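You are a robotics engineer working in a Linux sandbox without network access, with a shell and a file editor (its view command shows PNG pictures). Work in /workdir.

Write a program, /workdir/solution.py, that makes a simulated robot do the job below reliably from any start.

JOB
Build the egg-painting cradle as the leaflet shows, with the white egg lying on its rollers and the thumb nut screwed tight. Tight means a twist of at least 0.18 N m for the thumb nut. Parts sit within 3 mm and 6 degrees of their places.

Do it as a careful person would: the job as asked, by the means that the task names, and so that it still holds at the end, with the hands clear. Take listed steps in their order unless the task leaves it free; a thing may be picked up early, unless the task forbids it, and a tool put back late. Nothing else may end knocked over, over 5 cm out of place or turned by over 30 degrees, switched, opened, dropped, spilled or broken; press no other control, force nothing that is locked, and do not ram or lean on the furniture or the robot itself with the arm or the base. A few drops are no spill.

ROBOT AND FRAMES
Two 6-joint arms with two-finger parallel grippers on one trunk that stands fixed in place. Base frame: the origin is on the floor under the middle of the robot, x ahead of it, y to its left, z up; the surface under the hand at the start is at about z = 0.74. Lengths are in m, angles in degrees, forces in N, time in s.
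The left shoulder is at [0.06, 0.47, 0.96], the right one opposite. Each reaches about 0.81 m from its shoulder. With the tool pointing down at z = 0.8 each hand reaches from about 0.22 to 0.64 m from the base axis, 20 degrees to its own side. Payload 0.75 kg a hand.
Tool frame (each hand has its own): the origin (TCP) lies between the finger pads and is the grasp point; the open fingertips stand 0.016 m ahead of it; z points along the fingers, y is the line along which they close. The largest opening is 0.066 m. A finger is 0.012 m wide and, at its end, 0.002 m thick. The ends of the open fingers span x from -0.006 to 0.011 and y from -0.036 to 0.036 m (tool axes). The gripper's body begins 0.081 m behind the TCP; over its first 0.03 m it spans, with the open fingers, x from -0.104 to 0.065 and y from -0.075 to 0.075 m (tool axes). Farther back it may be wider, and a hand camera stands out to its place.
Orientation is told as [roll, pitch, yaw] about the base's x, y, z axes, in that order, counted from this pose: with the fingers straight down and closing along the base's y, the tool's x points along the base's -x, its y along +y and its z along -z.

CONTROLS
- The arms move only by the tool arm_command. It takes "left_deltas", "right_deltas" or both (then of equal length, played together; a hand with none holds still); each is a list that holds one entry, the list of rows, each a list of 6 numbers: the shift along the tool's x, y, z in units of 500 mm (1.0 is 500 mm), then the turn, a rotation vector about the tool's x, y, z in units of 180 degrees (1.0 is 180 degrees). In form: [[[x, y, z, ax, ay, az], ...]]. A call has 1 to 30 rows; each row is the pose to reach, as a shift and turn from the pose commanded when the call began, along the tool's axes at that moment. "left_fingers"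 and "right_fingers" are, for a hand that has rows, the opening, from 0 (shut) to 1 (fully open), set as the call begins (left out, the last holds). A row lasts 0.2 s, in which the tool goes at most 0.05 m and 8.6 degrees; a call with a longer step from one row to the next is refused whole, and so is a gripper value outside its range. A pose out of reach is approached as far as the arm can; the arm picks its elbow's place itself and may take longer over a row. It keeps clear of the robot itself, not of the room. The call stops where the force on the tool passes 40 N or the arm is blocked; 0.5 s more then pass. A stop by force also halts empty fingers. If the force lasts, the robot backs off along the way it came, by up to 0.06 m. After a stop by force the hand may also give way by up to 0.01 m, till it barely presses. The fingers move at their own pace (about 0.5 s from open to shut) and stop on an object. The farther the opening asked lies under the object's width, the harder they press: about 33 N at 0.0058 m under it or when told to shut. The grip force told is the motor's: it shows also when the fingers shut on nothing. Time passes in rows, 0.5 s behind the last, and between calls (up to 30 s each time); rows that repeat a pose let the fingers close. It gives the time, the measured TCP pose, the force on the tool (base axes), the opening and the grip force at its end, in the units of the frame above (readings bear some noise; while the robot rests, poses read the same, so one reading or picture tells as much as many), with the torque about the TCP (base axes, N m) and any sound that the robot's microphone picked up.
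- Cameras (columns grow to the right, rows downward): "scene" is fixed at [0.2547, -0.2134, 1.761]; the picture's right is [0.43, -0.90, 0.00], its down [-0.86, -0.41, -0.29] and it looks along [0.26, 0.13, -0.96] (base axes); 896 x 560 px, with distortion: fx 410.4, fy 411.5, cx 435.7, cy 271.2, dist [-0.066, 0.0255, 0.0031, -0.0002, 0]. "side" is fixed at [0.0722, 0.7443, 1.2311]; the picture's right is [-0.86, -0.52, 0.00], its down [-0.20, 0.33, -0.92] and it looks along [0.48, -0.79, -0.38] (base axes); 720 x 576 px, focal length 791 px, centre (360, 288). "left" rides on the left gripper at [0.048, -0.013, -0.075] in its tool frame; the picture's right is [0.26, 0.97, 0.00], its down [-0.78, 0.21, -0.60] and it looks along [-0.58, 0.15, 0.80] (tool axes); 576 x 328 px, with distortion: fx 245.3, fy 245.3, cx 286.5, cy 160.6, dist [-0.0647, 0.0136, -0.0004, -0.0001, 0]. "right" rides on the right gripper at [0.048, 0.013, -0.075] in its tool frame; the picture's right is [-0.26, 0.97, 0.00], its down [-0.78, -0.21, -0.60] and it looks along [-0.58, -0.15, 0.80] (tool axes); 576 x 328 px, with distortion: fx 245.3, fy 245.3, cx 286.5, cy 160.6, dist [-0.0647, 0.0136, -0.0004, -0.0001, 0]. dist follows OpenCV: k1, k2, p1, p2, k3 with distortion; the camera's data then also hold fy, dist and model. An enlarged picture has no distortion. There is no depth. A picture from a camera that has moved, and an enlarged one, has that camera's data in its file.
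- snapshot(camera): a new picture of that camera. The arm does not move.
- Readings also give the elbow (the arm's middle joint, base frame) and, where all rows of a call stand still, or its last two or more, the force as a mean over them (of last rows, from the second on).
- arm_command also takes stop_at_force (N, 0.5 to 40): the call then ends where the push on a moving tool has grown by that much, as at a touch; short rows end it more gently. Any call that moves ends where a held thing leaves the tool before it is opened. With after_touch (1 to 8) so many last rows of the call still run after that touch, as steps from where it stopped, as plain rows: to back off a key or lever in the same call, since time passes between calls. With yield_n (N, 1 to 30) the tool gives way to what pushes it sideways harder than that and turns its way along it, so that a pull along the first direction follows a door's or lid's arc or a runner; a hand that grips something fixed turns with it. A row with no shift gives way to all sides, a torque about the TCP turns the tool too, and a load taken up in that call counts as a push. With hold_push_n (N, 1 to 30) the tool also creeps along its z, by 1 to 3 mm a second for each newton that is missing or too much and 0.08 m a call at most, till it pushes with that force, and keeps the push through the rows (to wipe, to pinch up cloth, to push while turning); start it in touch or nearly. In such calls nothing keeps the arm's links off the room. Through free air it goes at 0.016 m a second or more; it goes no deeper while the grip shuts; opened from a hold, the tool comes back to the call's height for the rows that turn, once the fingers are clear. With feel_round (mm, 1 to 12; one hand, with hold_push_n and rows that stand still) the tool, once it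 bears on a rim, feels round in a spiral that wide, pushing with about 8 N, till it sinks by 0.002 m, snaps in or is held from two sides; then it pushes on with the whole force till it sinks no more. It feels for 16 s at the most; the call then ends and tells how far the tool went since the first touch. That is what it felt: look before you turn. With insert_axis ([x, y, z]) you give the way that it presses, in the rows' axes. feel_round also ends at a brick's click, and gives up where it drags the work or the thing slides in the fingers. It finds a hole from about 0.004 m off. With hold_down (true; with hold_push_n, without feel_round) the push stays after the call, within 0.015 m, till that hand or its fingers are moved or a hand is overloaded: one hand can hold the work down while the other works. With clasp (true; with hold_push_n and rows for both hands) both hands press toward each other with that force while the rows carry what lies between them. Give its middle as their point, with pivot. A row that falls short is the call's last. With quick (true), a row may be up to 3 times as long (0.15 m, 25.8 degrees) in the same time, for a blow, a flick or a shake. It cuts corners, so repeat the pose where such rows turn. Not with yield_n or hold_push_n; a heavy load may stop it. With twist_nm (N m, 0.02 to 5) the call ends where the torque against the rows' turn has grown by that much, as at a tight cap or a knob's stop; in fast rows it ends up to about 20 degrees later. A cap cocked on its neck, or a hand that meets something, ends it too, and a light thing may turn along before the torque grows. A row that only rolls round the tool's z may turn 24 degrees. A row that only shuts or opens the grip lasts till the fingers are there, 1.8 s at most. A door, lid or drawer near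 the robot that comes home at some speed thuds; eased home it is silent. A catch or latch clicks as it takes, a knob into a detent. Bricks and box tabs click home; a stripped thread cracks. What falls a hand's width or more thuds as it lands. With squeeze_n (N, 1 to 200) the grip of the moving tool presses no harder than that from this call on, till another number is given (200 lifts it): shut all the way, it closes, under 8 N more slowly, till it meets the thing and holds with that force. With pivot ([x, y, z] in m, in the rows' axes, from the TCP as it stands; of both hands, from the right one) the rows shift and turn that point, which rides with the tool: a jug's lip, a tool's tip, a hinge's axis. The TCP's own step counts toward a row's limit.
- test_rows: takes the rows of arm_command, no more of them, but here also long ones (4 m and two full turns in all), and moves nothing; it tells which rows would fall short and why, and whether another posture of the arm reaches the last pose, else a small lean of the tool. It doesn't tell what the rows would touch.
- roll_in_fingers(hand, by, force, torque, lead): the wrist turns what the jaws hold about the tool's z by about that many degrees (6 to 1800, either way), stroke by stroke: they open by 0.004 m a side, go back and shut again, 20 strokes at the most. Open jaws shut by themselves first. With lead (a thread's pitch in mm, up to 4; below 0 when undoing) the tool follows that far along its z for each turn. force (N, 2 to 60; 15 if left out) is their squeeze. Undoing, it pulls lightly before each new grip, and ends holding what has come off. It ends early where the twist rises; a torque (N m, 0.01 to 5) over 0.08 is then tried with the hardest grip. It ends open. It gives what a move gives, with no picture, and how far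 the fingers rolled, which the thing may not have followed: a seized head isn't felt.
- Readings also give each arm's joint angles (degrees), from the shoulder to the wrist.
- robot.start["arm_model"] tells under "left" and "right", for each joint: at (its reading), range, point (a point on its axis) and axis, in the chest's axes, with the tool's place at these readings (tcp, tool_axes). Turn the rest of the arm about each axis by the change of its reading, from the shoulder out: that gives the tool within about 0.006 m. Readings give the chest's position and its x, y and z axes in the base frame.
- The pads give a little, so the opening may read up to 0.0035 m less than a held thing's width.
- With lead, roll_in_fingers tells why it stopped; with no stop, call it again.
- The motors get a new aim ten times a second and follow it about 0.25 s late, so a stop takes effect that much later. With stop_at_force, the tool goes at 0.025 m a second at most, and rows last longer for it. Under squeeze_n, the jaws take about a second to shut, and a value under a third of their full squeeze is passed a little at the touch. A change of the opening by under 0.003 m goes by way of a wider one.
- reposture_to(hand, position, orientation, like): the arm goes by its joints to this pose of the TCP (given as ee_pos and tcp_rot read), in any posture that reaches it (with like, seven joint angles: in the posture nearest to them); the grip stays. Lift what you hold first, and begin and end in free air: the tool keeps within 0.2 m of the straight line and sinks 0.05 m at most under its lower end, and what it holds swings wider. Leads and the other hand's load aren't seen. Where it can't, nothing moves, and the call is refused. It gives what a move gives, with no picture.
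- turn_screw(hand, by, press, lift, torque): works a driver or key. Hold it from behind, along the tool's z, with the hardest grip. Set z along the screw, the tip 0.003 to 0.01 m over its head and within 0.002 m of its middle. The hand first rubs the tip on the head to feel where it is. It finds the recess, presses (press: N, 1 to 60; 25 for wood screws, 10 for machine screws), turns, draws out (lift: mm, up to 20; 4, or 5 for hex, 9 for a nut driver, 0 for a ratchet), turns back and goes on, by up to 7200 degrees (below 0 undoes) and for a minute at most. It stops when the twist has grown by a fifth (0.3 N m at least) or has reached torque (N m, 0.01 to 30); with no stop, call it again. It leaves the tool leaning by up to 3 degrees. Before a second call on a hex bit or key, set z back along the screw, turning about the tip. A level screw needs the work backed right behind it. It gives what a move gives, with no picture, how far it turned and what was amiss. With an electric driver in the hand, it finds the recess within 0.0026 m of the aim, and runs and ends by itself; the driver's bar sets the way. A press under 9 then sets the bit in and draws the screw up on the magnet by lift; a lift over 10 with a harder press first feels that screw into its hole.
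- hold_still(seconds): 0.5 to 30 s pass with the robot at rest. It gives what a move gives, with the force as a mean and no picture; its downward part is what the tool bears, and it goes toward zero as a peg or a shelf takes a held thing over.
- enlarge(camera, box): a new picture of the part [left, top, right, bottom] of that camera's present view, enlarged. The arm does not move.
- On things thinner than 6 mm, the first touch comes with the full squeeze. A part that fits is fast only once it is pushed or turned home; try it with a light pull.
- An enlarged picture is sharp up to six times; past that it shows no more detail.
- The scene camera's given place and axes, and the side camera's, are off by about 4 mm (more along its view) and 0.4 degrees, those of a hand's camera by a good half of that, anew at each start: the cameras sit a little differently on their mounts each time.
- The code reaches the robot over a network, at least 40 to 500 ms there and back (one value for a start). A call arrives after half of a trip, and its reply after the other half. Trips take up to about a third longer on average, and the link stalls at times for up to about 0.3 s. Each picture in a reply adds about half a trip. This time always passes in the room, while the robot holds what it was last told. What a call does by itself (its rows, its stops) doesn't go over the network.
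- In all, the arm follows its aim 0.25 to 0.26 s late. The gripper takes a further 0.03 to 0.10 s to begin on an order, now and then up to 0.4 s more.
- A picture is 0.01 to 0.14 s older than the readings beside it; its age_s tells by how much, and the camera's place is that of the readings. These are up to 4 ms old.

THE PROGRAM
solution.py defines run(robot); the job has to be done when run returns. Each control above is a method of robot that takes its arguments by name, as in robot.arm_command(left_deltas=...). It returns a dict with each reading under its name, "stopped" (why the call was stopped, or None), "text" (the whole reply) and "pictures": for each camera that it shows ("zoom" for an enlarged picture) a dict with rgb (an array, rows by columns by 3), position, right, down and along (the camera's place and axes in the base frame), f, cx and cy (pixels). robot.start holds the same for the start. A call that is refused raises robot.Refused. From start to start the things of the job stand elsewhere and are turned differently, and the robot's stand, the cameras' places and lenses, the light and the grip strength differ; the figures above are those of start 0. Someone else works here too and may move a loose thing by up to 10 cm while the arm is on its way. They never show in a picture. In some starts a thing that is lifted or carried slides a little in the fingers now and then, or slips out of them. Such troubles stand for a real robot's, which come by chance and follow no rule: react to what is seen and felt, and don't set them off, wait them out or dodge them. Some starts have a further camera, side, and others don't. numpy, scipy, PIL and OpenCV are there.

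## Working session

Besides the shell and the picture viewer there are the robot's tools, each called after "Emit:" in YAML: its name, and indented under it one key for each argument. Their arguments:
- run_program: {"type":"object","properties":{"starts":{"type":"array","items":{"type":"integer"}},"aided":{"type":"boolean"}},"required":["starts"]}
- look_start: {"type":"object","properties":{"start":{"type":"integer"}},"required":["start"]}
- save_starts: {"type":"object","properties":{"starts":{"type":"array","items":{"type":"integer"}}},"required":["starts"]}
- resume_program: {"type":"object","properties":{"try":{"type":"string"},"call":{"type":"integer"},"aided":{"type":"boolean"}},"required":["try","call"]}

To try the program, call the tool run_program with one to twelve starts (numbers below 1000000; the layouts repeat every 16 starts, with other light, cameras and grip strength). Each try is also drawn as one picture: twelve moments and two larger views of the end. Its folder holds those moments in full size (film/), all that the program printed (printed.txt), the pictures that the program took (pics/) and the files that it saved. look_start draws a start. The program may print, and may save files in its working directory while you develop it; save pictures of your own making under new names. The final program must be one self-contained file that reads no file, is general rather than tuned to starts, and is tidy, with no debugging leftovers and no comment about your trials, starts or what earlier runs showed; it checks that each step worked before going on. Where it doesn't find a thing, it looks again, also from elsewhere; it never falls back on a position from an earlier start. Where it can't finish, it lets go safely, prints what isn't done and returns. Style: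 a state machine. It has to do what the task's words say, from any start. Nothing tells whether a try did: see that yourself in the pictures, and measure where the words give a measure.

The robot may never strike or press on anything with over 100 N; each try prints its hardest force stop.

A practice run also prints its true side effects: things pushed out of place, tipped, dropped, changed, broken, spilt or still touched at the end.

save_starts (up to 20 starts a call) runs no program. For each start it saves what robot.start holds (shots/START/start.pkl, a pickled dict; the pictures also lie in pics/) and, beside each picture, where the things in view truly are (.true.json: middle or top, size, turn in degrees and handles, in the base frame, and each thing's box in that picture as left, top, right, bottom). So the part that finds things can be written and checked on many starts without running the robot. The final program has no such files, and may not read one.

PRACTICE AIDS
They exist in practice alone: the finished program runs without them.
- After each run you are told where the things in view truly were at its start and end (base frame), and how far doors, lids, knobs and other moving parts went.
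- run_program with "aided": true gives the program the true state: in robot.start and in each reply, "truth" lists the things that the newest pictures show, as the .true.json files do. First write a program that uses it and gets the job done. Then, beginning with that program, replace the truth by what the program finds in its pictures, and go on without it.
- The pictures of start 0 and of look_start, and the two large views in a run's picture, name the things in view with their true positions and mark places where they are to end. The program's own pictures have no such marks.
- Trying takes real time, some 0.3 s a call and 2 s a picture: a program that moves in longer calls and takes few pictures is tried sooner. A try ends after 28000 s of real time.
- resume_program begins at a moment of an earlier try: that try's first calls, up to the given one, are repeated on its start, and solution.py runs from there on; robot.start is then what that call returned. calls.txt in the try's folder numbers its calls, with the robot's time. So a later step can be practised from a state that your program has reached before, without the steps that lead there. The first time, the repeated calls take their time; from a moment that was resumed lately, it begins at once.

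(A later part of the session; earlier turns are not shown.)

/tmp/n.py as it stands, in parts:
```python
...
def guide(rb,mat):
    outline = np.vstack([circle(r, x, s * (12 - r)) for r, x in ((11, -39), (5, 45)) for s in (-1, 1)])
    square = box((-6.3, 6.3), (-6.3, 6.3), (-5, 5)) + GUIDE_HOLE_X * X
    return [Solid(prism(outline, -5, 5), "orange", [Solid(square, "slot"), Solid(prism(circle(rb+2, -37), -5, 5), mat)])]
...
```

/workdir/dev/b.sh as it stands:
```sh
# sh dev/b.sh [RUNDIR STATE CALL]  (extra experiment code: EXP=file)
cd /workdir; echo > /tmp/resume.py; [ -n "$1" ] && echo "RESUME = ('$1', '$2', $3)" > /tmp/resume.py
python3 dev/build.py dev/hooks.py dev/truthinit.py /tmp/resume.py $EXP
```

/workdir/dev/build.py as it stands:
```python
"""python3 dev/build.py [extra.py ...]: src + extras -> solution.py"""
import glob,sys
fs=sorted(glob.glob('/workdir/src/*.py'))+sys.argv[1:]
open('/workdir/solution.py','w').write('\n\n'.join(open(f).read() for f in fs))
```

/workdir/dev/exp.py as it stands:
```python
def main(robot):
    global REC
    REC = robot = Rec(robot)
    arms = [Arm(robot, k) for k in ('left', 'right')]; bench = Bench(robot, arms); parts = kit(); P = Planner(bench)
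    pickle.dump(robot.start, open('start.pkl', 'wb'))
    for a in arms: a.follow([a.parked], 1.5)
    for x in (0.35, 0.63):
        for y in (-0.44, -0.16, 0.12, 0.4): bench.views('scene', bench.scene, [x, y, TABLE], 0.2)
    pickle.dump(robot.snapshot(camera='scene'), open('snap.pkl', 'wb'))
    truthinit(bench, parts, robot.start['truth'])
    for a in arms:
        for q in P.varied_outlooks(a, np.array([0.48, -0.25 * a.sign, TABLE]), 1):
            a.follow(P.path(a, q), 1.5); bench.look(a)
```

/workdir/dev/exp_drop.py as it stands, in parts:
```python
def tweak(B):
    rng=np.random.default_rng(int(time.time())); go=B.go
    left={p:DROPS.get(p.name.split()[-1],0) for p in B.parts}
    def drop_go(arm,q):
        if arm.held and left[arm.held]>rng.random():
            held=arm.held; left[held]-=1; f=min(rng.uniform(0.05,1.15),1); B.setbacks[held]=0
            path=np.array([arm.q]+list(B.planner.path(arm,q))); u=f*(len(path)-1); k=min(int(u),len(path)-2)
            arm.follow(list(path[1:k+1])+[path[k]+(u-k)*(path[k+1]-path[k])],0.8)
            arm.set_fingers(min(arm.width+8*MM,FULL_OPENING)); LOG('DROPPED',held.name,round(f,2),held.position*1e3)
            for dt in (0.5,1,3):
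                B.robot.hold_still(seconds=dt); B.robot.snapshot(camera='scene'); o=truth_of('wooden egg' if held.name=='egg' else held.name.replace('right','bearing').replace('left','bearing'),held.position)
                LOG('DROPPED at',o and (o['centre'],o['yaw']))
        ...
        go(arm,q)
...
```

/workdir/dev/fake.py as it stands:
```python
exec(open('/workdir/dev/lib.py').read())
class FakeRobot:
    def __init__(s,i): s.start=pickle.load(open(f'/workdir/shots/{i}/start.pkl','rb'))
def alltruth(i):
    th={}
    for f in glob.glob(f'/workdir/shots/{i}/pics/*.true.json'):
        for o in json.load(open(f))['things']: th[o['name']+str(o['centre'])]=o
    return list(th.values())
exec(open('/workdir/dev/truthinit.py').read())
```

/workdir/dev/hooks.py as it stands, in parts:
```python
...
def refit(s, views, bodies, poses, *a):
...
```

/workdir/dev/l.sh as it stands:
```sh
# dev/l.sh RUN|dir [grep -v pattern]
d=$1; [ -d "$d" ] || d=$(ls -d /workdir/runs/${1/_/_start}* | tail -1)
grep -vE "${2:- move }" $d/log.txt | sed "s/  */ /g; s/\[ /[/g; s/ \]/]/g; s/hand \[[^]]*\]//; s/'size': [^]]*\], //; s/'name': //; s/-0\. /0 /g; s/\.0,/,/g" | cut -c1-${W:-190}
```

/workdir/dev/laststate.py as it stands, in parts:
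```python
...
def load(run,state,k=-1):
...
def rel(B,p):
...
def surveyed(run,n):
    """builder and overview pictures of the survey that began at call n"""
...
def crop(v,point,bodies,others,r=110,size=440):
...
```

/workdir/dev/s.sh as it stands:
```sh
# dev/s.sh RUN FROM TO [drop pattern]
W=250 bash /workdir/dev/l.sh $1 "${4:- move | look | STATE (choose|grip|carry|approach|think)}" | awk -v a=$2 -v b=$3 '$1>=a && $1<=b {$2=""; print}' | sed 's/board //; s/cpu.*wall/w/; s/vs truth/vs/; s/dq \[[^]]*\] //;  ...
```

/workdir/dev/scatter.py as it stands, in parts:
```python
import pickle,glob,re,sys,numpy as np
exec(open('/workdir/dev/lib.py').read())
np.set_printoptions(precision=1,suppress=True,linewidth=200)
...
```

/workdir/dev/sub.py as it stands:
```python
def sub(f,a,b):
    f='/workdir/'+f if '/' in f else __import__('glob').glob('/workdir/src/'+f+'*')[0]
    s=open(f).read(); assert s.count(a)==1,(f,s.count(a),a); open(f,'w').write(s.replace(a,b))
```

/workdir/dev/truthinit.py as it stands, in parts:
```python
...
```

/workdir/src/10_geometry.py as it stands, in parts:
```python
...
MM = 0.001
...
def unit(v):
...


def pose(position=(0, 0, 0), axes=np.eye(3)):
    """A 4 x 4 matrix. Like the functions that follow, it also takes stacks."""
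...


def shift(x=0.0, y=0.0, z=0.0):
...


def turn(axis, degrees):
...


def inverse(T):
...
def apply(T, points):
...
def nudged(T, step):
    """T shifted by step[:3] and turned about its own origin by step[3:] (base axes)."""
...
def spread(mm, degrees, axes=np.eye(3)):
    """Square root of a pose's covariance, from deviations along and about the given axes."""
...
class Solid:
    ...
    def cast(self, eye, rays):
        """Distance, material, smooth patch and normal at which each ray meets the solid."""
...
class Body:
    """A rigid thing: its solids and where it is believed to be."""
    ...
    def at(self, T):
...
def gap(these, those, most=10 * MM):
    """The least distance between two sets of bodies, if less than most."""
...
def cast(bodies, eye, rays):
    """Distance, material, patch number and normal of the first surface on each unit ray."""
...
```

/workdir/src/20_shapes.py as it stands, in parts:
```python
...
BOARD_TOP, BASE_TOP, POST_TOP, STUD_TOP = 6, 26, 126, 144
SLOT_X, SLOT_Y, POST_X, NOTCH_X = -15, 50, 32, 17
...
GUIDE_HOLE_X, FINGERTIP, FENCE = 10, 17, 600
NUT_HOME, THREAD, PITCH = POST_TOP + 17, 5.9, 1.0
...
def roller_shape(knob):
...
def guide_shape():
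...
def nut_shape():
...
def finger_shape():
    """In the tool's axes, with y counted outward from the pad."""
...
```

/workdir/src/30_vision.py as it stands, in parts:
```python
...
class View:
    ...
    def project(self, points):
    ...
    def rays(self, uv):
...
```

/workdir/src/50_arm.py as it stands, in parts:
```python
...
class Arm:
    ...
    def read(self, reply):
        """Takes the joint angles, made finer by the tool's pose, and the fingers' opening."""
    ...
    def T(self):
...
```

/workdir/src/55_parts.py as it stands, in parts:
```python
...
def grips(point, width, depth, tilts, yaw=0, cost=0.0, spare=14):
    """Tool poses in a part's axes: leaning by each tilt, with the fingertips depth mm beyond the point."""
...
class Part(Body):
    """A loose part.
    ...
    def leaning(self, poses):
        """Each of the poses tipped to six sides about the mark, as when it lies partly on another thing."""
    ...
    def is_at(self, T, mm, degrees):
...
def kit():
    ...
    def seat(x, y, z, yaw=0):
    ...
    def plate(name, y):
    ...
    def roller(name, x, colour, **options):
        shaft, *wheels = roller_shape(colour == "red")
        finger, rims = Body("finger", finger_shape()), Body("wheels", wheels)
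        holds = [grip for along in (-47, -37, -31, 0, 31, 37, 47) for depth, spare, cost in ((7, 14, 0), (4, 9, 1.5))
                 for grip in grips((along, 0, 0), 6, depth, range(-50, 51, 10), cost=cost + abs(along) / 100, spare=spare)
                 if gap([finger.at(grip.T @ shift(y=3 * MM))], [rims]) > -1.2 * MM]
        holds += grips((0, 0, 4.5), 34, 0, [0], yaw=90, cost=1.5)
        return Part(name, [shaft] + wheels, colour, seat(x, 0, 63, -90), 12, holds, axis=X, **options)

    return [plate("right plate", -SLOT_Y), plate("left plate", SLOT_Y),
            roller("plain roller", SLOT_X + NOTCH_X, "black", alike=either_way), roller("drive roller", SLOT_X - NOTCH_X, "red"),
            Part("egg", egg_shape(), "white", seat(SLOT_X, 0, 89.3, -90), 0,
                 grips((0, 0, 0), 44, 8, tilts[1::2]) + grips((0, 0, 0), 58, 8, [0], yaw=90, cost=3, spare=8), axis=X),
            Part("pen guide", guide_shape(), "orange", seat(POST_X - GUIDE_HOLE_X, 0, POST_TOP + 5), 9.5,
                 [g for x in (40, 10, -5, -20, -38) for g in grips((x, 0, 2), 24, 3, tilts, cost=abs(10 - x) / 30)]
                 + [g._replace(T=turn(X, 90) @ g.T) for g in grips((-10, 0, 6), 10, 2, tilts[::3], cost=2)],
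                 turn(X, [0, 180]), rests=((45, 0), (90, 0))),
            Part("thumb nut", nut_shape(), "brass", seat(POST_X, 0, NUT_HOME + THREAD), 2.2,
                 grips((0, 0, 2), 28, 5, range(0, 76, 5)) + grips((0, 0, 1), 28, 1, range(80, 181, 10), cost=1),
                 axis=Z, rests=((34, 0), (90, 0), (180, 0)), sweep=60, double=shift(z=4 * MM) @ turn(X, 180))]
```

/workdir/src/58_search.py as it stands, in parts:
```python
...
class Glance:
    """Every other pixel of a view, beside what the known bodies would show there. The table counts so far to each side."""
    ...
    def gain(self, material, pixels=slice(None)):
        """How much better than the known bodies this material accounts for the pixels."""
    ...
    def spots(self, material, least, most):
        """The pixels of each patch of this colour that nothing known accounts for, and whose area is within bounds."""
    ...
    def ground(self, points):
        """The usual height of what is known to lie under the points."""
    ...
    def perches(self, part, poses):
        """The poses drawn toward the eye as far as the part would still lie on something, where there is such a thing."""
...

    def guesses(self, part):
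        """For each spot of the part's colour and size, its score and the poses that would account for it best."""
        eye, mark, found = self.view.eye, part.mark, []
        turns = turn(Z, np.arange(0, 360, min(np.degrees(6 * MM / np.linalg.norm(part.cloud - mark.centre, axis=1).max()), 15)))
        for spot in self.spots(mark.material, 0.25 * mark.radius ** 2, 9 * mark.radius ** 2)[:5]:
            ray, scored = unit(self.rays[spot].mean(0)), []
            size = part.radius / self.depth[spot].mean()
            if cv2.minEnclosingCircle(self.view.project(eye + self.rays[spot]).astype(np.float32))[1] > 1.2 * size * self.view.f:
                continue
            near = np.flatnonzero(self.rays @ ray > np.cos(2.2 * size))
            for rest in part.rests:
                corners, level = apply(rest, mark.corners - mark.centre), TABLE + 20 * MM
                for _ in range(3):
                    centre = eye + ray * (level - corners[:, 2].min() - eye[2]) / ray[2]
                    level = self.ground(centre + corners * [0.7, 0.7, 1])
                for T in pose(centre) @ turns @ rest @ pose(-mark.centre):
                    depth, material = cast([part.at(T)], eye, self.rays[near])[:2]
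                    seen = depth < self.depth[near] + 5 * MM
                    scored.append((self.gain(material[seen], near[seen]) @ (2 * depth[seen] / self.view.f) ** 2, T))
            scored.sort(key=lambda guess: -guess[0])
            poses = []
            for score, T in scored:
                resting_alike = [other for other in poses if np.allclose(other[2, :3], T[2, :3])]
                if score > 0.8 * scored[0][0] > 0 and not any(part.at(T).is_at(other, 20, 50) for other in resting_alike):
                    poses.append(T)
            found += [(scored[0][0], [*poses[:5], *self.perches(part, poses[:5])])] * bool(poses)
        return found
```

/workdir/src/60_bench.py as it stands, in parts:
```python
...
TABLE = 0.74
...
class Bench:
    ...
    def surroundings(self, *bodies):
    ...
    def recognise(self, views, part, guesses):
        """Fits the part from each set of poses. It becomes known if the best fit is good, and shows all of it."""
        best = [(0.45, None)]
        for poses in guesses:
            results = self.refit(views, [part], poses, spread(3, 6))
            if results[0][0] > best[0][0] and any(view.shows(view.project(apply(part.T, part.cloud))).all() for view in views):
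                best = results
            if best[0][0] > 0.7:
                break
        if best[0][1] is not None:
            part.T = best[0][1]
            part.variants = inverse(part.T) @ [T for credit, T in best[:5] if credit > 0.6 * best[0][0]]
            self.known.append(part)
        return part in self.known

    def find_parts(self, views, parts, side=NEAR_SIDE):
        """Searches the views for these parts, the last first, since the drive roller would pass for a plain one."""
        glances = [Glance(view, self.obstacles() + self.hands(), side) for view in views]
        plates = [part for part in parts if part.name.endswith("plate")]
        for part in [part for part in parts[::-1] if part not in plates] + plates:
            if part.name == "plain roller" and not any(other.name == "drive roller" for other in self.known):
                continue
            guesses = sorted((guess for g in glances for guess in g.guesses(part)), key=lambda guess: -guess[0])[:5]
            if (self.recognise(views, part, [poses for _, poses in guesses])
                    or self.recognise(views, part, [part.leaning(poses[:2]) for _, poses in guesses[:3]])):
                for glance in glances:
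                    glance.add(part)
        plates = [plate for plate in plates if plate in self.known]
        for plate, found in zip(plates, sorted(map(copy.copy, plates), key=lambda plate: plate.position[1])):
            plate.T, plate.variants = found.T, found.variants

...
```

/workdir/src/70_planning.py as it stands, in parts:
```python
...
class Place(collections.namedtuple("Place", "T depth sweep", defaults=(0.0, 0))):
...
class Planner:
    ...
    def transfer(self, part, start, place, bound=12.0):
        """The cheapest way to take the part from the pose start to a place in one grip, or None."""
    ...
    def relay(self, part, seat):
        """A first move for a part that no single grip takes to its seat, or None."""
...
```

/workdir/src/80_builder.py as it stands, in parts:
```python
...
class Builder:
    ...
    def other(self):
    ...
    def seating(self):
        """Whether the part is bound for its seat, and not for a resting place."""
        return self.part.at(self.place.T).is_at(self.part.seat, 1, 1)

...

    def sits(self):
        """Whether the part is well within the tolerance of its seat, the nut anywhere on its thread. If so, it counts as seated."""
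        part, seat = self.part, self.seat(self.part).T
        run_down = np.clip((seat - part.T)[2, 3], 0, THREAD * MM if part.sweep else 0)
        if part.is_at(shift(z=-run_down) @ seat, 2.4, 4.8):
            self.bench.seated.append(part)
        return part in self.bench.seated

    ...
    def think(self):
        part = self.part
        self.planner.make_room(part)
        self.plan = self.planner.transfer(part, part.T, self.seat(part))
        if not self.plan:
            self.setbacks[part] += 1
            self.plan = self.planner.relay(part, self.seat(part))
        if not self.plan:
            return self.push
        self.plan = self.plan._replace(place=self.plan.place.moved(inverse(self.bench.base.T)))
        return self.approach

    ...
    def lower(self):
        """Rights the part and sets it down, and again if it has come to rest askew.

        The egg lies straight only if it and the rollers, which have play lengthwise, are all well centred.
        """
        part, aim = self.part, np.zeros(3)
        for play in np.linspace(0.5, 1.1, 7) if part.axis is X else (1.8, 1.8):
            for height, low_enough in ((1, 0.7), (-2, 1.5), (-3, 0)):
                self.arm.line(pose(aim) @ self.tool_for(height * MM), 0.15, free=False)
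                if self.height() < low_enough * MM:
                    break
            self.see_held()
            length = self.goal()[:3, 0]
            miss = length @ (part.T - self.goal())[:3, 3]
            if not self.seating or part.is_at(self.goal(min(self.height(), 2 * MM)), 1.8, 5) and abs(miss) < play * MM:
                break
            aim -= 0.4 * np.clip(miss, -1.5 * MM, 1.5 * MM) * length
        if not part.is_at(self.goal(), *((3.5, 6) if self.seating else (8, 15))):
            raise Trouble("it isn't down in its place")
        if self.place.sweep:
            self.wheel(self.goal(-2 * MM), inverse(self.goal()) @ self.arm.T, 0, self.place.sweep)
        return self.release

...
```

```bash
cd /workdir && cat > /tmp/t.py <<'E'
exec(open('/workdir/dev/laststate.py').read())
tilts=range(-75,76,5)
def rolled(gs,pt,a): P=shift(*np.multiply(pt,MM)); return [g._replace(T=P@turn(X,a)@inverse(P)@g.T) for g in gs]
G={'narrow':[g for x in (40,10,-5,-20,-38) for g in grips((x,0,2),24,2,tilts,spare=7)],
   'lean10':[g for x in (40,10,-5,-20,-38) for a in (-10,10) for g in rolled(grips((x,0,2),24,3,tilts,spare=8),(x,0,0),a)],
   'hole':[g for s in (-1,1) for g in grips((10,9.15*s,2),5.7,0,range(-45,46,5),spare=8)],
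   'holeend':grips((33.1,0,2),33.7,0,range(-45,46,5),yaw=90,spare=8),
   'endon':[g for x,ts in ((42,range(80,131,10)),(-38,range(80,131,10))) for s in (-1,1) for g in grips((x,0,0),24,3,[s*t for t in ts])]}
N={'narrow':grips((0,0,2),28,5,range(0,76,5),spare=7)+grips((0,0,1),28,1,range(80,181,10),spare=7),
   'boss':grips((0,0,-5),16,1,range(130,181,10),spare=8)}
for r in ('032_135','032_143','032_150','035_157','035_160','035_153'):
    B=load(r,'recover'); p=B.part; P=B.planner; print(r,*rel(B,p))
    for k,g in (N if 'nut' in p.name else G).items():
        p.grips=g; pl=P.transfer(p,p.T,Place(p.T),24); print('   ',k,pl and '%.1f %s'%(pl.cost/2,pl.arm.side),end='')
    print(flush=True)
E
OPENBLAS_NUM_THREADS=1 python3 /tmp/t.py
```

```text
032_135 [ -28.  -105.5   11.3] [ 0.4  0.2 -1. ]
    narrow None    lean10 None    hole 0.2 right    holeend 0.7 right    endon None
032_143 [ -27.3 -108.6   11.2] [ 0.6  0.  -0.4]
    narrow None    lean10 None    hole 0.1 right    holeend 0.3 right    endon None
032_150 [  -2.7 -118.8   11.2] [-0.6 -0.2 -2.2]
    narrow 0.5 right    lean10 0.5 right    hole 0.3 right    holeend 0.5 right    endon None
035_157 [ -12.8 -115.3   11.2] [0.5 0.1 3.2]
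    narrow 0.7 right    lean10 1.1 right    hole 0.2 right    holeend 4.0 right    endon None
035_160 [ 85.1 -45.4  22.1] [  -0.9  -17.2 -178.7]
    narrow None    lean10 None    hole None    holeend None    endon None
035_153 [ 39.9 -44.5  33.6] [179.9   0.2  60. ]
    narrow None    boss 4.2 right
```

```bash
cd /workdir && python3 - <<'E'
exec(open('/workdir/dev/sub.py').read())
s=open('/workdir/src/55_parts.py').read()
old=s[s.index('            Part("pen guide", guide_shape()'):]
sub('55',old,'''            guide(), nut()]
''')
sub('55','''    return [plate("right plate", -SLOT_Y)''','''    def guide():
        holds = [grip for x in (40, 10, -5, -20, -38) for depth, spare, cost in ((3, 14, 0), (2, 7, 2))
                 for grip in grips((x, 0, 2), 24, depth, tilts, cost=cost + abs(10 - x) / 30, spare=spare)]
        holds += [grip._replace(T=turn(X, 90) @ grip.T) for grip in grips((-10, 0, 6), 10, 2, tilts[::3], cost=2)]
        holds += [grip for y in (-9.15, 9.15) for grip in grips((GUIDE_HOLE_X, y, 2), 5.7, 0, range(-40, 41, 10), cost=4, spare=8)]
        return Part("pen guide", guide_shape(), "orange", seat(POST_X - GUIDE_HOLE_X, 0, POST_TOP + 5), 9.5, holds,
                    turn(X, [0, 180]), rests=((45, 0), (90, 0)))

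    def nut():
        holds = (grips((0, 0, 2), 28, 5, range(0, 76, 5)) + grips((0, 0, 1), 28, 1, range(80, 181, 10), cost=1)
                 + grips((0, 0, -5), 16, 1, range(130, 181, 10), cost=4, spare=8))
        return Part("thumb nut", nut_shape(), "brass", seat(POST_X, 0, NUT_HOME + THREAD), 2.2, holds, axis=Z,
                    rests=((34, 0), (90, 0), (180, 0)), sweep=60, double=shift(z=4 * MM) @ turn(X, 180))

    return [plate("right plate", -SLOT_Y)''')
E
cat > /tmp/t.py <<'E'
exec(open('/workdir/dev/laststate.py').read())
ims=[]
for run,n in (('035_159',605),('035_165',725)):
    B,views=surveyed(run,n); b=B.bench; p=B.part
    r=b.refit(views,[p],[b.base.T@shift(.021,-.03,.066)@turn(Z,y)@turn(Y,45)@turn(X,a)@turn(Z,f) for f in (0,180) for y in (-21,0,21) for a in (-30,0,30)],spread(3,6)); print([round(x[0],2) for x in r][:8],*rel(B,p))
    ims.append(crop(views[1],p.position,[p],b.surroundings(p),70)); b.known.append(p); P=B.planner
    pl=P.transfer(p,p.T,Place(p.T),24); print(pl and (pl.cost/2,pl.grip.width))
    p.grips=[g._replace(T=turn(X,90)@g.T) for x in (-40,40) for g in grips((x,0,6),10,2,range(-105,106,10))]
    pl=P.transfer(p,p.T,Place(p.T),24); print(pl and (pl.cost/2,pl.grip.width))
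    p.grips=[g for x in (-40,42) for g in grips((x,0,0),24,2,range(-105,106,10),spare=8)]
    pl=P.transfer(p,p.T,Place(p.T),24); print(pl and (pl.cost/2,pl.grip.width))
cv2.imwrite('/tmp/m.png',np.hstack(ims))
E
OPENBLAS_NUM_THREADS=1 python3 /tmp/t.py
```

```text
[np.float64(0.8), np.float64(0.78), np.float64(0.76), np.float64(0.65), np.float64(0.62), np.float64(0.44), np.float64(0.37), np.float64(0.35)] [ 20.1 -30.8  65.7] [46.5 42.1 14.4]
(np.float64(2.5439206153746987), np.float64(0.024))
(np.float64(4.575342930605372), np.float64(0.01))
(np.float64(2.587175812248528), np.float64(0.024))
[np.float64(0.83), np.float64(0.83), np.float64(0.8), np.float64(0.76), np.float64(0.72), np.float64(0.72), np.float64(0.7), np.float64(0.51)] [ 21.3 -30.7  66.2] [ -47.9  -47.  -172.2]
(np.float64(1.0407727704757588), np.float64(0.024))
None
(np.float64(0.6114028614566347), np.float64(0.024))
```

View /tmp/m.png

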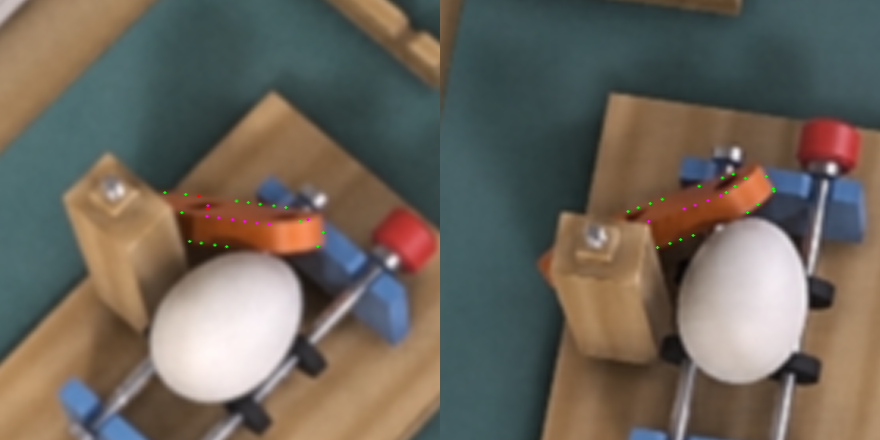

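```bash
cd /workdir && cp src/58_search.py /tmp/58_old.py && python3 - <<'E'
exec(open('/workdir/dev/sub.py').read())
s=open('/workdir/src/58_search.py').read()
old=s[s.index('    def guesses(self, part):'):]
sub('58',old,'''    def score(self, part, T, pixels):
        """How much better the pixels would be accounted for with the part at T."""
        depth, material = cast([part.at(T)], self.view.eye, self.rays[pixels])[:2]
        seen = depth < self.depth[pixels] + 5 * MM
        return self.gain(material[seen], pixels[seen]) @ (2 * depth[seen] / self.view.f) ** 2

    def sightings(self, part, least):
        """For each spot of the part's colour and size, or at least that share of it: its ray and the pixels around it."""
        for spot in self.spots(part.mark.material, least * part.mark.radius ** 2, 9 * part.mark.radius ** 2)[:5]:
            ray, size = unit(self.rays[spot].mean(0)), part.radius / self.depth[spot].mean()
            outline = self.view.project(self.view.eye + self.rays[spot]).astype(np.float32)
            if cv2.minEnclosingCircle(outline)[1] < 1.2 * size * self.view.f:
                yield ray, np.flatnonzero(self.rays @ ray > np.cos(2.2 * size))

    def resting(self, part):
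        """For each sighting, a score and the poses that would account for it best, of those in which the part rests on a level."""
        eye, mark = self.view.eye, part.mark
        turns = turn(Z, np.arange(0, 360, min(np.degrees(6 * MM / np.linalg.norm(part.cloud - mark.centre, axis=1).max()), 15)))
        for ray, pixels in self.sightings(part, 0.25):
            scored, poses = [], []
            for rest in part.rests:
                corners, level = apply(rest, mark.corners - mark.centre), TABLE + 20 * MM
                for _ in range(3):
                    centre = eye + ray * (level - corners[:, 2].min() - eye[2]) / ray[2]
                    level = self.ground(centre + corners * [0.7, 0.7, 1])
                scored += [(self.score(part, T, pixels), T) for T in pose(centre) @ turns @ rest @ pose(-mark.centre)]
            scored.sort(key=lambda guess: -guess[0])
            for score, T in scored:
                resting_alike = [other for other in poses if np.allclose(other[2, :3], T[2, :3])]
                if score > 0.8 * scored[0][0] > 0 and not any(part.at(T).is_at(other, 20, 50) for other in resting_alike):
                    poses.append(T)
            if poses:
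                yield scored[0][0], [*poses[:5], *self.perches(part, poses[:5])]

    def tumbled(self, part):
        """The same for a part that may lie any way up and half hidden, by a random search."""
        random, mark = np.random.default_rng(0), part.mark
        for ray, pixels in self.sightings(part, 0.08):
            reach = cast(self.bodies, self.view.eye, ray[None])[0] - random.uniform(0, 0.06, (900, 1))
            centres = self.view.eye + reach * ray + random.normal(0, 0.2 * mark.radius, (900, 3))
            poses = pose(centres, Rotation.from_quat(random.normal(size=(900, 4))).as_matrix()) @ pose(-mark.centre)
            poses = sorted(poses, key=lambda T: -self.score(part, T, pixels))[:16]
            for size in np.geomspace(1, 0.2, 12):
                steps = np.pad(random.normal(0, size, (8, 6)) @ spread(5, 12), ((1, 0), (0, 0)))
                poses = [max(nudged(T, steps), key=lambda T: self.score(part, T, pixels)) for T in poses]
            yield max(self.score(part, T, pixels) for T in poses), poses
''')
sub('60','''            guesses = sorted((guess for g in glances for guess in g.guesses(part)), key=lambda guess: -guess[0])[:5]
            if (self.recognise(views, part, [poses for _, poses in guesses])
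                    or self.recognise(views, part, [part.leaning(poses[:2]) for _, poses in guesses[:3]])):
''','''            if any(self.recognise(views, part, [guess for glance in glances for guess in search(glance, part)])
                   for search in (Glance.resting, Glance.tumbled)):
''')
sub('60','''        """Fits the part from each set of poses. It becomes known if the best fit is good, and shows all of it."""
        best = [(0.45, None)]
        for poses in guesses:
''','''        """Fits the part from the best guesses. It becomes known if a fit is good, and shows all of it."""
        best = [(0.45, None)]
        for _, poses in sorted(guesses, key=lambda guess: -guess[0])[:5]:
''')
E
cat > /tmp/t.py <<'E'
exec(open('/workdir/dev/laststate.py').read())
for run,n in (('035_159',543),('035_159',573),('035_159',605),('035_165',520),('035_165',552),('035_165',725)):
    B,views=surveyed(run,n); b=B.bench; p=B.part; t=time.time()
    b.find_parts(views,B.missing); print(run,n,'%.0fs'%(time.time()-t),p in b.known,*rel(B,p),len(p.variants),flush=True)
E
OPENBLAS_NUM_THREADS=1 python3 /tmp/t.py
```

```text
035_159 543 21s True [ 29.4 -29.8  53.3] [52.  29.2 22.5] 5
035_159 573 21s True [ 22.5 -35.7  50.4] [45.  45.9 10.9] 5
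035_159 605 22s True [ 11.3 -33.5  72.2] [69.1 54.9  7.9] 5
035_165 520 22s True [ 11.2 -31.8  79.1] [65.  60.7 -2.5] 5
035_165 552 27s True [ 25.3 -34.   49.7] [81.9 37.7 19.5] 4
035_165 725 22s True [ 11.1 -34.5  72.4] [62.3 62.2 -5.6] 5
```

```bash
cd /workdir && cat > dev/exp_one.py <<'E'
def tweak(B):
    choose,first=B.choose,B.part
    def ch():
        nxt=choose()
        return B.leave if first in B.bench.seated else nxt
    B.choose=ch
E
for s in 153 157; do ls runs/035_start$s/survey*.pkl | sed 's/.*survey//' | sort -n | tail -6 | tr '\n' ' '; echo; done; EXP=dev/exp_one.py sh dev/b.sh 035_start159 survey 543
```

```text
515.pkl 616.pkl 629.pkl 641.pkl 653.pkl 665.pkl 
435.pkl 683.pkl 696.pkl 708.pkl 720.pkl 732.pkl 
```

Emit:
resume_program:
  try: "035_start159"
  call: 543
  aided: true

```text
start 159: the program ran to its end; ended at 1271 s after 90 calls; force stops 0; side effects: none; picture: runs/036_start159/film.png
truly, at the start (base frame, m): bearing plate middle [0.59, 0.195, 0.777], turned -90.0 degrees; bearing plate middle [0.59, 0.135, 0.777], turned -90.0 degrees; plain roller middle [0.525, -0.301, 0.755], turned -57.0 degrees; drive roller middle [0.398, -0.151, 0.751], turned 89.0 degrees; wooden egg middle [0.363, 0.007, 0.762], turned 165.0 degrees; pen guide middle [0.485, -0.18, 0.751], turned -90.0 degrees; thumb nut middle [0.406, -0.289, 0.747], turned 97.0 degrees; egg-shaped soap middle [0.47, 0.64, 0.749], turned -170.0 degrees; cradle base middle [0.533, -0.02, 0.815], turned -90.0 degrees
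truly, at the end (base frame, m): bearing plate middle [0.523, 0.031, 0.784], turned 90.0 degrees; bearing plate middle [0.524, -0.069, 0.784], turned 90.0 degrees; plain roller middle [0.541, -0.02, 0.804], turned -90.0 degrees; drive roller middle [0.506, -0.028, 0.804], turned -90.0 degrees; wooden egg middle [0.524, -0.019, 0.83], turned -90.0 degrees; pen guide middle [0.561, -0.019, 0.871], turned -90.0 degrees; thumb nut middle [0.406, -0.289, 0.747], turned 97.0 degrees; egg-shaped soap middle [0.47, 0.64, 0.749], turned -170.0 degrees
pen guide: it isn't where it was
Not done: the thumb nut isn't in its place; the thumb nut isn't tight
```

```bash
cd /workdir && bash dev/s.sh 036_159 0 145 " look | move |STATE" | head -30;  EXP=dev/exp_one.py sh dev/b.sh 035_start165 survey 520
```

```text
3 found [534.8 -11.7 740.] ('thumb nut', [401, -282, 747.0]) ('pen guide', [554, -36, 823.0])
28 TROUBLE it isn't where it was
33 found [534.8 -11.7 740.] ('thumb nut', [401, -282, 747.0]) ('pen guide', [546, -45, 814.0])
42 off [-1.8 -30.6 -64.0] 59.9 w 65.9 vs [-4.3 7.8 -0.0] 126
42 refit pen guide 0.67/0/807.0 0.53/180/806.8
42 plan 3.2 right [33. 45. 67. 37. 46. -146.] w 24 [0.7 0. -0.7] [22. 0 131.]
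47 off [-1.7 -30.6 -64.2] 59.8 w 37.9 vs [-4.3 7.7 -0.2] 126
50 shut 23.4 32.5 err [0.5 0.0 0.3]
54 off [-0.5 -30.5 -35.7] 60.3 w 23.4 vs [-4.0 7.9 0.2] 127
62 off [0.3 1.7 32.6] 1.6 w 23.4 vs [-3.1 7.2 -0.3] 90
69 off [0.1 -0.5 15.0] 0.2 w 23.4 vs [-3.2 7.9 0.0] 90
79 off [0.3 -0.2 0.0] 0.8 w 23.4 vs [-4.0 7.1 0.0] 90
88 off [0.3 -0.1 0.0] 0.3 w 32.3 vs [-4.1 7.2 0.0] 90
88 refit pen guide 0.92/0/871.1 0.57/180/871.1
```

Emit:
resume_program:
  try: "035_start165"
  call: 520
  aided: true

```text
start 165: the program ran to its end; ended at 1190 s after 70 calls; force stops 0; side effects: none; picture: runs/037_start165/film.png
truly, at the start (base frame, m): bearing plate middle [0.54, 0.145, 0.777], turned -90.0 degrees; bearing plate middle [0.54, 0.085, 0.777], turned -90.0 degrees; plain roller middle [0.465, -0.338, 0.757], turned 120.0 degrees; drive roller middle [0.59, -0.363, 0.751], turned 16.0 degrees; wooden egg middle [0.577, 0.191, 0.768], turned 167.0 degrees; pen guide middle [0.435, -0.23, 0.751], turned -90.0 degrees; thumb nut middle [0.383, -0.323, 0.753], turned -20.0 degrees; egg-shaped soap middle [0.42, 0.59, 0.749], turned -170.0 degrees; cradle base middle [0.483, -0.07, 0.815], turned -90.0 degrees; project board middle [0.49, -0.07, 0.754], turned -90.0 degrees
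truly, at the end (base frame, m): bearing plate middle [0.475, -0.021, 0.784], turned -90.0 degrees; bearing plate middle [0.475, -0.121, 0.784], turned 90.0 degrees; plain roller middle [0.492, -0.071, 0.804], turned -90.0 degrees; drive roller middle [0.458, -0.078, 0.804], turned -90.0 degrees; wooden egg middle [0.475, -0.071, 0.83], turned -90.0 degrees; pen guide middle [0.512, -0.071, 0.871], turned -90.0 degrees; thumb nut middle [0.383, -0.323, 0.753], turned -20.0 degrees; egg-shaped soap middle [0.42, 0.59, 0.749], turned -170.0 degrees
Not done: the thumb nut isn't in its place; the thumb nut isn't tight
```

```bash
cd /workdir && EXP=dev/exp_one.py sh dev/b.sh 035_start153 survey 616
```

```text
(no output)
```

Emit:
resume_program:
  try: "035_start153"
  call: 616
  aided: true

```text
start 153: the program ran to its end; ended at 1544 s after 85 calls; force stops 0; side effects: none; picture: runs/038_start153/film.png
truly, at the start (base frame, m): bearing plate middle [0.54, 0.245, 0.777], turned -90.0 degrees; bearing plate middle [0.54, 0.185, 0.777], turned -90.0 degrees; plain roller middle [0.575, -0.16, 0.763], turned -90.0 degrees; drive roller middle [0.506, -0.292, 0.753], turned 76.0 degrees; wooden egg middle [0.34, 0.003, 0.762], turned -96.0 degrees; pen guide middle [0.435, -0.13, 0.751], turned -90.0 degrees; thumb nut middle [0.373, 0.077, 0.753], turned 19.0 degrees; cradle base middle [0.482, 0.03, 0.815], turned -90.0 degrees; project board middle [0.49, 0.03, 0.754], turned -90.0 degrees; egg cradle leaflet middle [0.753, 0.131, 0.873], turned -90.0 degrees
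truly, at the end (base frame, m): bearing plate middle [0.474, 0.08, 0.784], turned -89.0 degrees; bearing plate middle [0.475, -0.02, 0.784], turned -89.0 degrees; plain roller middle [0.492, 0.03, 0.804], turned 91.0 degrees; drive roller middle [0.458, 0.022, 0.804], turned -89.0 degrees; wooden egg middle [0.475, 0.03, 0.83], turned -90.0 degrees; pen guide middle [0.512, 0.03, 0.871], turned -89.0 degrees; thumb nut middle [0.532, 0.005, 0.773], turned -14.0 degrees; egg-shaped soap middle [0.42, 0.69, 0.749], turned -170.0 degrees
thumb nut: the fingers missed it
thumb nut: no hand can get at it
thumb nut: no hand can get at it
thumb nut: no hand can get at it
thumb nut: no hand can get at it
Not done: the thumb nut isn't in its place; the thumb nut isn't tight
```

```bash
cd /workdir && bash dev/s.sh 038_153 0 345 " look | move |STATE| off | refit" | head -30;  EXP=dev/exp_one.py sh dev/b.sh 032_start135 survey 546
```

```text
4 found [487.7 30.7 740.] ('thumb nut', [528, -14, 769.0])
13 plan 8.2 right [30. 64. 49. 56. 58. 83.] w 16 [0.7 0. 0.6] [-168. -180. 14.]
24 shut 0.0 26.1 err [0.0 0.0 1.2]
24 TROUBLE the fingers missed it
31 found [487.7 30.7 740.] ('thumb nut', [530, 6, 773.0])
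41 TROUBLE no hand can get at it
46 found [487.7 30.7 740.] ('thumb nut', [530, 6, 773.0])
55 TROUBLE no hand can get at it
60 found [487.7 30.7 740.] ('thumb nut', [530, 6, 773.0])
69 TROUBLE no hand can get at it
74 found [487.7 30.7 740.] ('thumb nut', [530, 6, 773.0])
83 TROUBLE no hand can get at it
```

Emit:
resume_program:
  try: "032_start135"
  call: 546
  aided: true

```text
start 135: the program ran to its end; ended at 1303 s after 143 calls; force stops 0; side effects: none; picture: runs/039_start135/film.png
truly, at the start (base frame, m): bearing plate middle [0.59, 0.245, 0.777], turned -90.0 degrees; bearing plate middle [0.59, 0.185, 0.777], turned -90.0 degrees; plain roller middle [0.679, -0.118, 0.751], turned 93.0 degrees; drive roller middle [0.379, -0.021, 0.753], turned -7.0 degrees; wooden egg middle [0.492, 0.27, 0.768], turned 82.0 degrees; pen guide middle [0.485, -0.13, 0.751], turned -90.0 degrees; thumb nut middle [0.424, -0.256, 0.75], turned -14.0 degrees; cradle base middle [0.532, 0.03, 0.815], turned -90.0 degrees; project board middle [0.54, 0.03, 0.754], turned -90.0 degrees
truly, at the end (base frame, m): bearing plate middle [0.527, 0.08, 0.784], turned -90.0 degrees; bearing plate middle [0.526, -0.02, 0.784], turned -90.0 degrees; plain roller middle [0.544, 0.03, 0.804], turned -90.0 degrees; drive roller middle [0.509, 0.023, 0.804], turned -90.0 degrees; wooden egg middle [0.526, 0.029, 0.83], turned -91.0 degrees; pen guide middle [0.563, 0.029, 0.871], turned -90.0 degrees; thumb nut middle [0.424, -0.256, 0.75], turned -15.0 degrees; egg-shaped soap middle [0.47, 0.69, 0.749], turned -170.0 degrees
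pen guide: it isn't where it was
Not done: the thumb nut isn't in its place; the thumb nut isn't tight
```

```bash
cd /workdir && bash dev/s.sh 039_135 0 345 " look | move |STATE| off | refit" | head -30; for s in 157 160; do n=$(grep "doesn't sit" runs/035_start$s/log.txt | cut -d' ' -f1); bash dev/s.sh 035_$s $((n-45)) $((n+20)) " look | move | refit|STATE (choose|survey|recover|locate)| found"; echo; done
```

```text
4 found [536.8 31.7 740.] ('thumb nut', [418, -255, 750.0]) ('pen guide', [509, -74, 751.0])
13 plan 4.3 right [49. 51. 72. -37. 40. 72.] w 6 [0.5 0. -0.8] [-217. -32. 5.]
22 shut 4.6 30.5 err [0.0 0.7 0.4]
67 plan 2.1 left [-78. 51. 81. 64. 53. -113.] w 24 [0.7 0. -0.7] [22. 0. 131.]
76 TROUBLE it isn't where it was
81 found [536.8 31.7 740.] ('thumb nut', [418, -255, 750.0]) ('pen guide', [320, 96, 753.0])
90 plan 2.6 left [-72. 48. 84. 46. 68. -130.] w 24 [0.6 0. -0.7] [22. 0. 131.]
98 shut 23.2 29.9 err [0.0 -0.3 0.4]
392 off [-0.4 1.1 17.9] 0.2 w 4.8 vs [-6.1 -0.2 -0.0] 0
398 STATE lower plain roller w 1160
405 off [1.0 1.9 1.0] 0.4 w 4.8 vs [-6.6 -0.4 0.0] 0
413 off [1.3 0.7 0.1] 0.6 w 4.8 vs [-6.3 -0.5 -0.8] 0
419 off [-0.1 -0.8 0.7] 0.3 w 4.8 vs [-5.8 -0.2 -0.3] 0
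426 off [0.5 -0.3 0.8] 0.3 w 4.8 vs [-6.1 -0.6 -0.1] 0
426 STATE release plain roller w 1214
434 off [-0.3 -2.6 1.0] 0.0 w 14.6 vs [-6.1 -0.0 0.0] 0
434 TROUBLE it doesn't sit right
449 off [-0.1 -2.9 0.3] 0.2 w 66.0 vs [-5.9 -0.2 -0.6] 0
449 STATE think plain roller w 1288
449 plan 2.6 left [-54. 53. 66. 61. 45. -93.] w 34 [0. 0. -1.] [2. 0. 63.]
449 STATE approach plain roller w 1293
454 off [-0.2 -2.7 0.6] 0.1 w 48.0 vs [-5.9 -0.0 -0.3] 0
454 STATE grip plain roller w 1310

263 off [81.8 -189.6 -40.0] 0.7 w 15.3 vs [-1.2 -6.9 -0.0] 0
263 STATE grip plain roller w 814
267 shut 4.6 27.8 err [0.0 0.0 0.7]
268 STATE carry plain roller w 823
271 off [83.2 -190.7 -13.2] 0.6 w 4.6 vs [0.1 -7.0 -2.2] 179
279 off [0.7 -0.3 41.8] 0.5 w 4.6 vs [-0.6 -6.4 -0.1] 180
280 STATE enter plain roller w 875
286 off [0.8 0.6 17.2] 0.3 w 4.6 vs [-0.4 -6.5 0.2] 179
292 STATE lower plain roller w 902
298 off [-0.5 -0.4 1.1] 0.1 w 4.6 vs [-0.7 -6.6 0.1] 179
298 STATE release plain roller w 913
306 off [-0.9 -2.2 1.2] 0.2 w 14.7 vs [-0.1 -6.5 0.2] 180
306 TROUBLE it doesn't sit right
320 off [-0.9 -2.2 1.3] 0.2 w 65.9 vs [-0.8 -7.0 0.3] 0
320 STATE think plain roller w 980
320 plan 2.7 left [-55. 54. 65. 66. 46. -98.] w 34 [0. 0. -1.] [2. 0. 63.]
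320 STATE approach plain roller w 982
325 off [-0.9 -2.1 0.7] 0.2 w 48.1 vs [-0.6 -7. -0.2] 180
325 STATE grip plain roller w 995
```

```bash
cd /workdir && sed -i 's/grips((0, 0, -5), 16, 1, range(130/grips((0, 0, -8.7), 16, 4, range(130/' src/55_parts.py && cat > dev/rel.py <<'E'
"""shift of rollers/egg at release, by grip"""
import glob,re,pickle,sys,numpy as np
for d in sorted(sum([glob.glob('/workdir/runs/%s_start*'%a) for a in sys.argv[2:]],[])):
    L=open(d+'/log.txt').read().splitlines(); last=None; ent=None
    for k,l in enumerate(L):
        if ' off [' in l: last=l
        if 'STATE enter' in l: ent=l.split()[0]
        if 'STATE release' in l and sys.argv[1] in l:
            nx=[x for x in L[k:k+25] if ' off [' in x]
            f=lambda s:np.array(re.search(r'off \[(.*?)\]',s)[1].split(),float)
            if not nx or np.abs(f(last)).max()>5: continue
            try: s=pickle.load(open(d+'/enter%s.pkl'%ent,'rb'))
            except: continue
            g=s['plan'][1]; tip=g[0]@[.0025,0,.012,1]
            print(d[-12:].replace('_start','/'),l.split()[4][0],'LR'[s['plan'][0]],'w%.0f at %.0f tilt %.0f'%(g[1]*1e3,tip[0]*1e3,np.degrees(np.arcsin(g[0][0,2]))),'y %.1f -> %.1f'%(f(last)[1],f(nx[0])[1]))
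E
python3 dev/rel.py roller 031 032 035 | sort -k4,4 -k6,6n -k8,8n | awk '{printf "%s %s%s %s %s/%s %s>%s | ", substr($1,2),$2,$3,$4,$6,$8,$10,$12; if(NR%4==0) print ""}'
```

```text
31/129 pL w34 -0/0 -0.4>-0.3 | 31/131 pL w34 -0/0 -0.3>2.5 | 31/140 pR w34 -0/0 0.5>0.6 | 32/132 dR w34 -0/0 0.7>1.1 | 
32/150 dR w34 -0/0 -0.1>0.1 | 35/157 pL w34 -0/0 -0.5>-0.6 | 35/160 pL w34 -0/0 0.0>-0.2 | 31/139 pR w6 -31/10 -0.5>1.4 | 
31/131 pL w6 0/0 -0.3>-0.3 | 31/131 pL w6 0/0 -0.4>0.4 | 31/131 pL w6 0/0 -0.5>0.8 | 31/131 pL w6 0/0 0.4>0.9 | 
31/131 pL w6 0/0 0.6>1.0 | 31/139 pR w6 0/0 -0.0>3.6 | 31/139 pR w6 0/0 -0.2>2.9 | 31/139 pR w6 0/0 -0.2>3.6 | 
31/139 pR w6 0/0 0.3>4.1 | 31/140 dR w6 0/0 0.1>0.2 | 31/142 dR w6 0/0 0.1>0.1 | 32/135 dL w6 0/0 0.2>0.2 | 
32/137 dL w6 0/0 -0.5>-0.6 | 32/137 pL w6 0/0 0.5>0.1 | 32/141 dL w6 0/0 -0.1>0.3 | 32/143 dR w6 0/0 0.2>0.0 | 
32/147 dL w6 0/0 0.0>0.8 | 32/147 pL w6 0/0 0.1>0.4 | 32/152 dR w6 0/0 0.5>0.8 | 35/153 dR w6 0/0 -0.1>0.0 | 
35/153 pR w6 0/0 0.2>0.4 | 35/155 dR w6 0/0 0.4>-0.3 | 35/155 pR w6 0/0 -0.2>-0.4 | 35/157 dL w6 0/0 -0.0>-0.1 | 
35/158 dR w6 0/0 0.2>0.7 | 35/158 pR w6 0/0 -0.0>-0.0 | 35/159 dR w6 0/0 0.0>-0.5 | 35/159 pR w6 0/0 0.4>0.3 | 
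35/165 dR w6 0/0 0.1>-0.1 | 35/165 pR w6 0/0 -0.4>-1.5 | 31/131 pL w6 -0/10 -0.4>0.9 | 31/131 pL w6 -0/10 -0.8>0.7 | 
31/131 pL w6 -0/10 0.4>0.3 | 32/135 pR w6 -0/10 0.4>0.2 | 32/141 pR w6 -0/10 -0.4>-1.5 | 35/157 pR w6 -0/10 -0.3>-2.7 | 
35/160 pR w6 -0/10 -0.5>-2.3 | 31/129 dR w6 31/0 0.5>-0.9 | 35/160 dR w6 31/0 0.2>-0.2 | 31/139 pR w6 31/10 -0.1>7.2 | 
32/152 pR w6 31/10 0.6>0.5 | 
```

```bash
cd /workdir && python3 - <<'E'
exec(open('/workdir/dev/sub.py').read())
sub('80','''    def sits(self):
''','''    def aim(self):
        """The part's seat; that of a roller or the egg gives a little lengthwise, to line up with the rollers already in."""
        seat = self.seat(self.part)
        offsets = [seat.T[:3, 0] @ (other.T - seat.T)[:3, 3] for other in self.bench.seated if other.axis is self.part.axis is X]
        return seat._replace(T=seat.T @ shift(np.clip(np.mean(offsets or [0]), -1.2 * MM, 1.2 * MM)))

    def sits(self):
''')
sub('80',"self.planner.transfer(part, part.T, self.seat(part))","self.planner.transfer(part, part.T, self.aim())")
sub('80',"self.planner.relay(part, self.seat(part))","self.planner.relay(part, self.aim())")
sub('80',"is_at(self.part.seat, 1, 1)","is_at(self.part.seat, 3, 1)")
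sub('80',"The egg lies straight only if it and the rollers, which have play lengthwise, are all well centred.","The egg lies straight only if it and the rollers, which have play lengthwise, are all well lined up.")
sub('55','''        holds = [grip for along in (-47, -37, -31, 0, 31, 37, 47) for depth, spare, cost in ((7, 14, 0), (4, 9, 1.5))
                 for grip in grips((along, 0, 0), 6, depth, range(-50, 51, 10), cost=cost + abs(along) / 100, spare=spare)
                 if gap([finger.at(grip.T @ shift(y=3 * MM))], [rims]) > -1.2 * MM]
''','''        holds = [grip for along in (-47, -37, -31, -2, 0, 2, 31, 37, 47) for depth, spare, cost in ((7, 14, 0), (4, 9, 1.5))
                 for grip in grips((along, 0, 0), 6, depth, range(-50, 51, 10), cost=cost + abs(along) / 100, spare=spare)
                 if gap([finger.at(grip.T @ shift(y=3 * MM))], [rims]) > -0.2 * MM]
''')
E
cat > /tmp/t.py <<'E'
exec(open('/workdir/dev/lib.py').read())
shaft,*wheels=roller_shape(False); finger,rims=Body('f',finger_shape()),Body('w',wheels)
for along in (0,2,31,37,47):
  for depth in (7,4): print(along,depth,*['%d:%.1f'%(t,v) for t,g in zip(np.repeat(range(-50,51,10),2),grips((along,0,0),6,depth,range(-50,51,10))) for v in [gap([finger.at(g.T@shift(y=.003))],[rims])*1e3] if -1.2<v<(3 if along<9 else 0)])
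E
python3 /tmp/t.py
```

```text
0 7 0:-0.6 0:-0.6
0 4 0:0.4 0:0.4 10:-1.2
2 7 10:-0.5 10:-1.2
2 4 0:-1.2 0:-0.9 10:0.4 10:-0.2
31 7 10:-0.4
31 4 -50:-0.8 20:-1.2
37 7 -40:-1.1 -40:-0.1 30:-1.2
37 4 -40:-0.5 30:-0.4 30:-1.2
47 7 -10:-0.9 -10:-0.4 40:-1.1
47 4 -20:-1.1 -10:-0.2 40:-0.1
```

```bash
cd /workdir && sed -i 's/\[rims\]) > -0.2 \* MM/[rims]) > -0.7 * MM/' src/55_parts.py && EXP=dev/exp_one.py sh dev/b.sh 035_start153 survey 616
```

```text
(no output)
```

Emit:
resume_program:
  try: "035_start153"
  call: 616
  aided: true

```text
start 153: the program ran to its end; ended at 1535 s after 138 calls; force stops 0; side effects: none; picture: runs/040_start153/film.png
truly, at the start (base frame, m): bearing plate middle [0.54, 0.245, 0.777], turned -90.0 degrees; bearing plate middle [0.54, 0.185, 0.777], turned -90.0 degrees; plain roller middle [0.575, -0.16, 0.763], turned -90.0 degrees; drive roller middle [0.506, -0.292, 0.753], turned 76.0 degrees; wooden egg middle [0.34, 0.003, 0.762], turned -96.0 degrees; pen guide middle [0.435, -0.13, 0.751], turned -90.0 degrees; thumb nut middle [0.373, 0.077, 0.753], turned 19.0 degrees; cradle base middle [0.482, 0.03, 0.815], turned -90.0 degrees; project board middle [0.49, 0.03, 0.754], turned -90.0 degrees; egg cradle leaflet middle [0.753, 0.131, 0.873], turned -90.0 degrees
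truly, at the end (base frame, m): bearing plate middle [0.477, 0.078, 0.784], turned -90.0 degrees; bearing plate middle [0.477, -0.022, 0.784], turned -90.0 degrees; plain roller middle [0.494, 0.029, 0.804], turned 90.0 degrees; drive roller middle [0.46, 0.021, 0.804], turned -90.0 degrees; wooden egg middle [0.477, 0.029, 0.83], turned -90.0 degrees; pen guide middle [0.513, 0.028, 0.871], turned -90.0 degrees; thumb nut middle [0.523, 0.028, 0.889], turned 88.0 degrees
thumb nut: no hand can get at it
Not done: the thumb nut isn't tight
```

```bash
cd /workdir && bash dev/s.sh 040_153 0 345 " look | move |STATE| off | refit" | head -30
```

```text
4 found [487.6 30.7 740.] ('thumb nut', [528, -14, 773.0])
13 TROUBLE no hand can get at it
17 found [487.7 30.7 740.] ('thumb nut', [528, -14, 773.0])
25 plan 9.2 right [30. 66. 45. 55. 61. 84.] w 16 [0.7 0. 0.6] [-168. -180. 14.]
34 shut 14.1 32.6 err [-0.1 0.8 -0.6]
88 plan 1.6 right [61. 59. 63. -19. 97. -25.] w 28 [0.7 0. -0.7] [32. 0 149.]
96 shut 25.1 33.5 err [-0.3 -0.3 -0.7]
```

```bash
cd /workdir && (echo "DROPS={'egg':0.6,'roller':0.7,'plate':1.3,'guide':1.2,'nut':1.5}; STOP=''"; cat dev/exp_drop.py) > /tmp/exp.py; EXP=/tmp/exp.py sh dev/b.sh
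```

```text
(no output)
```

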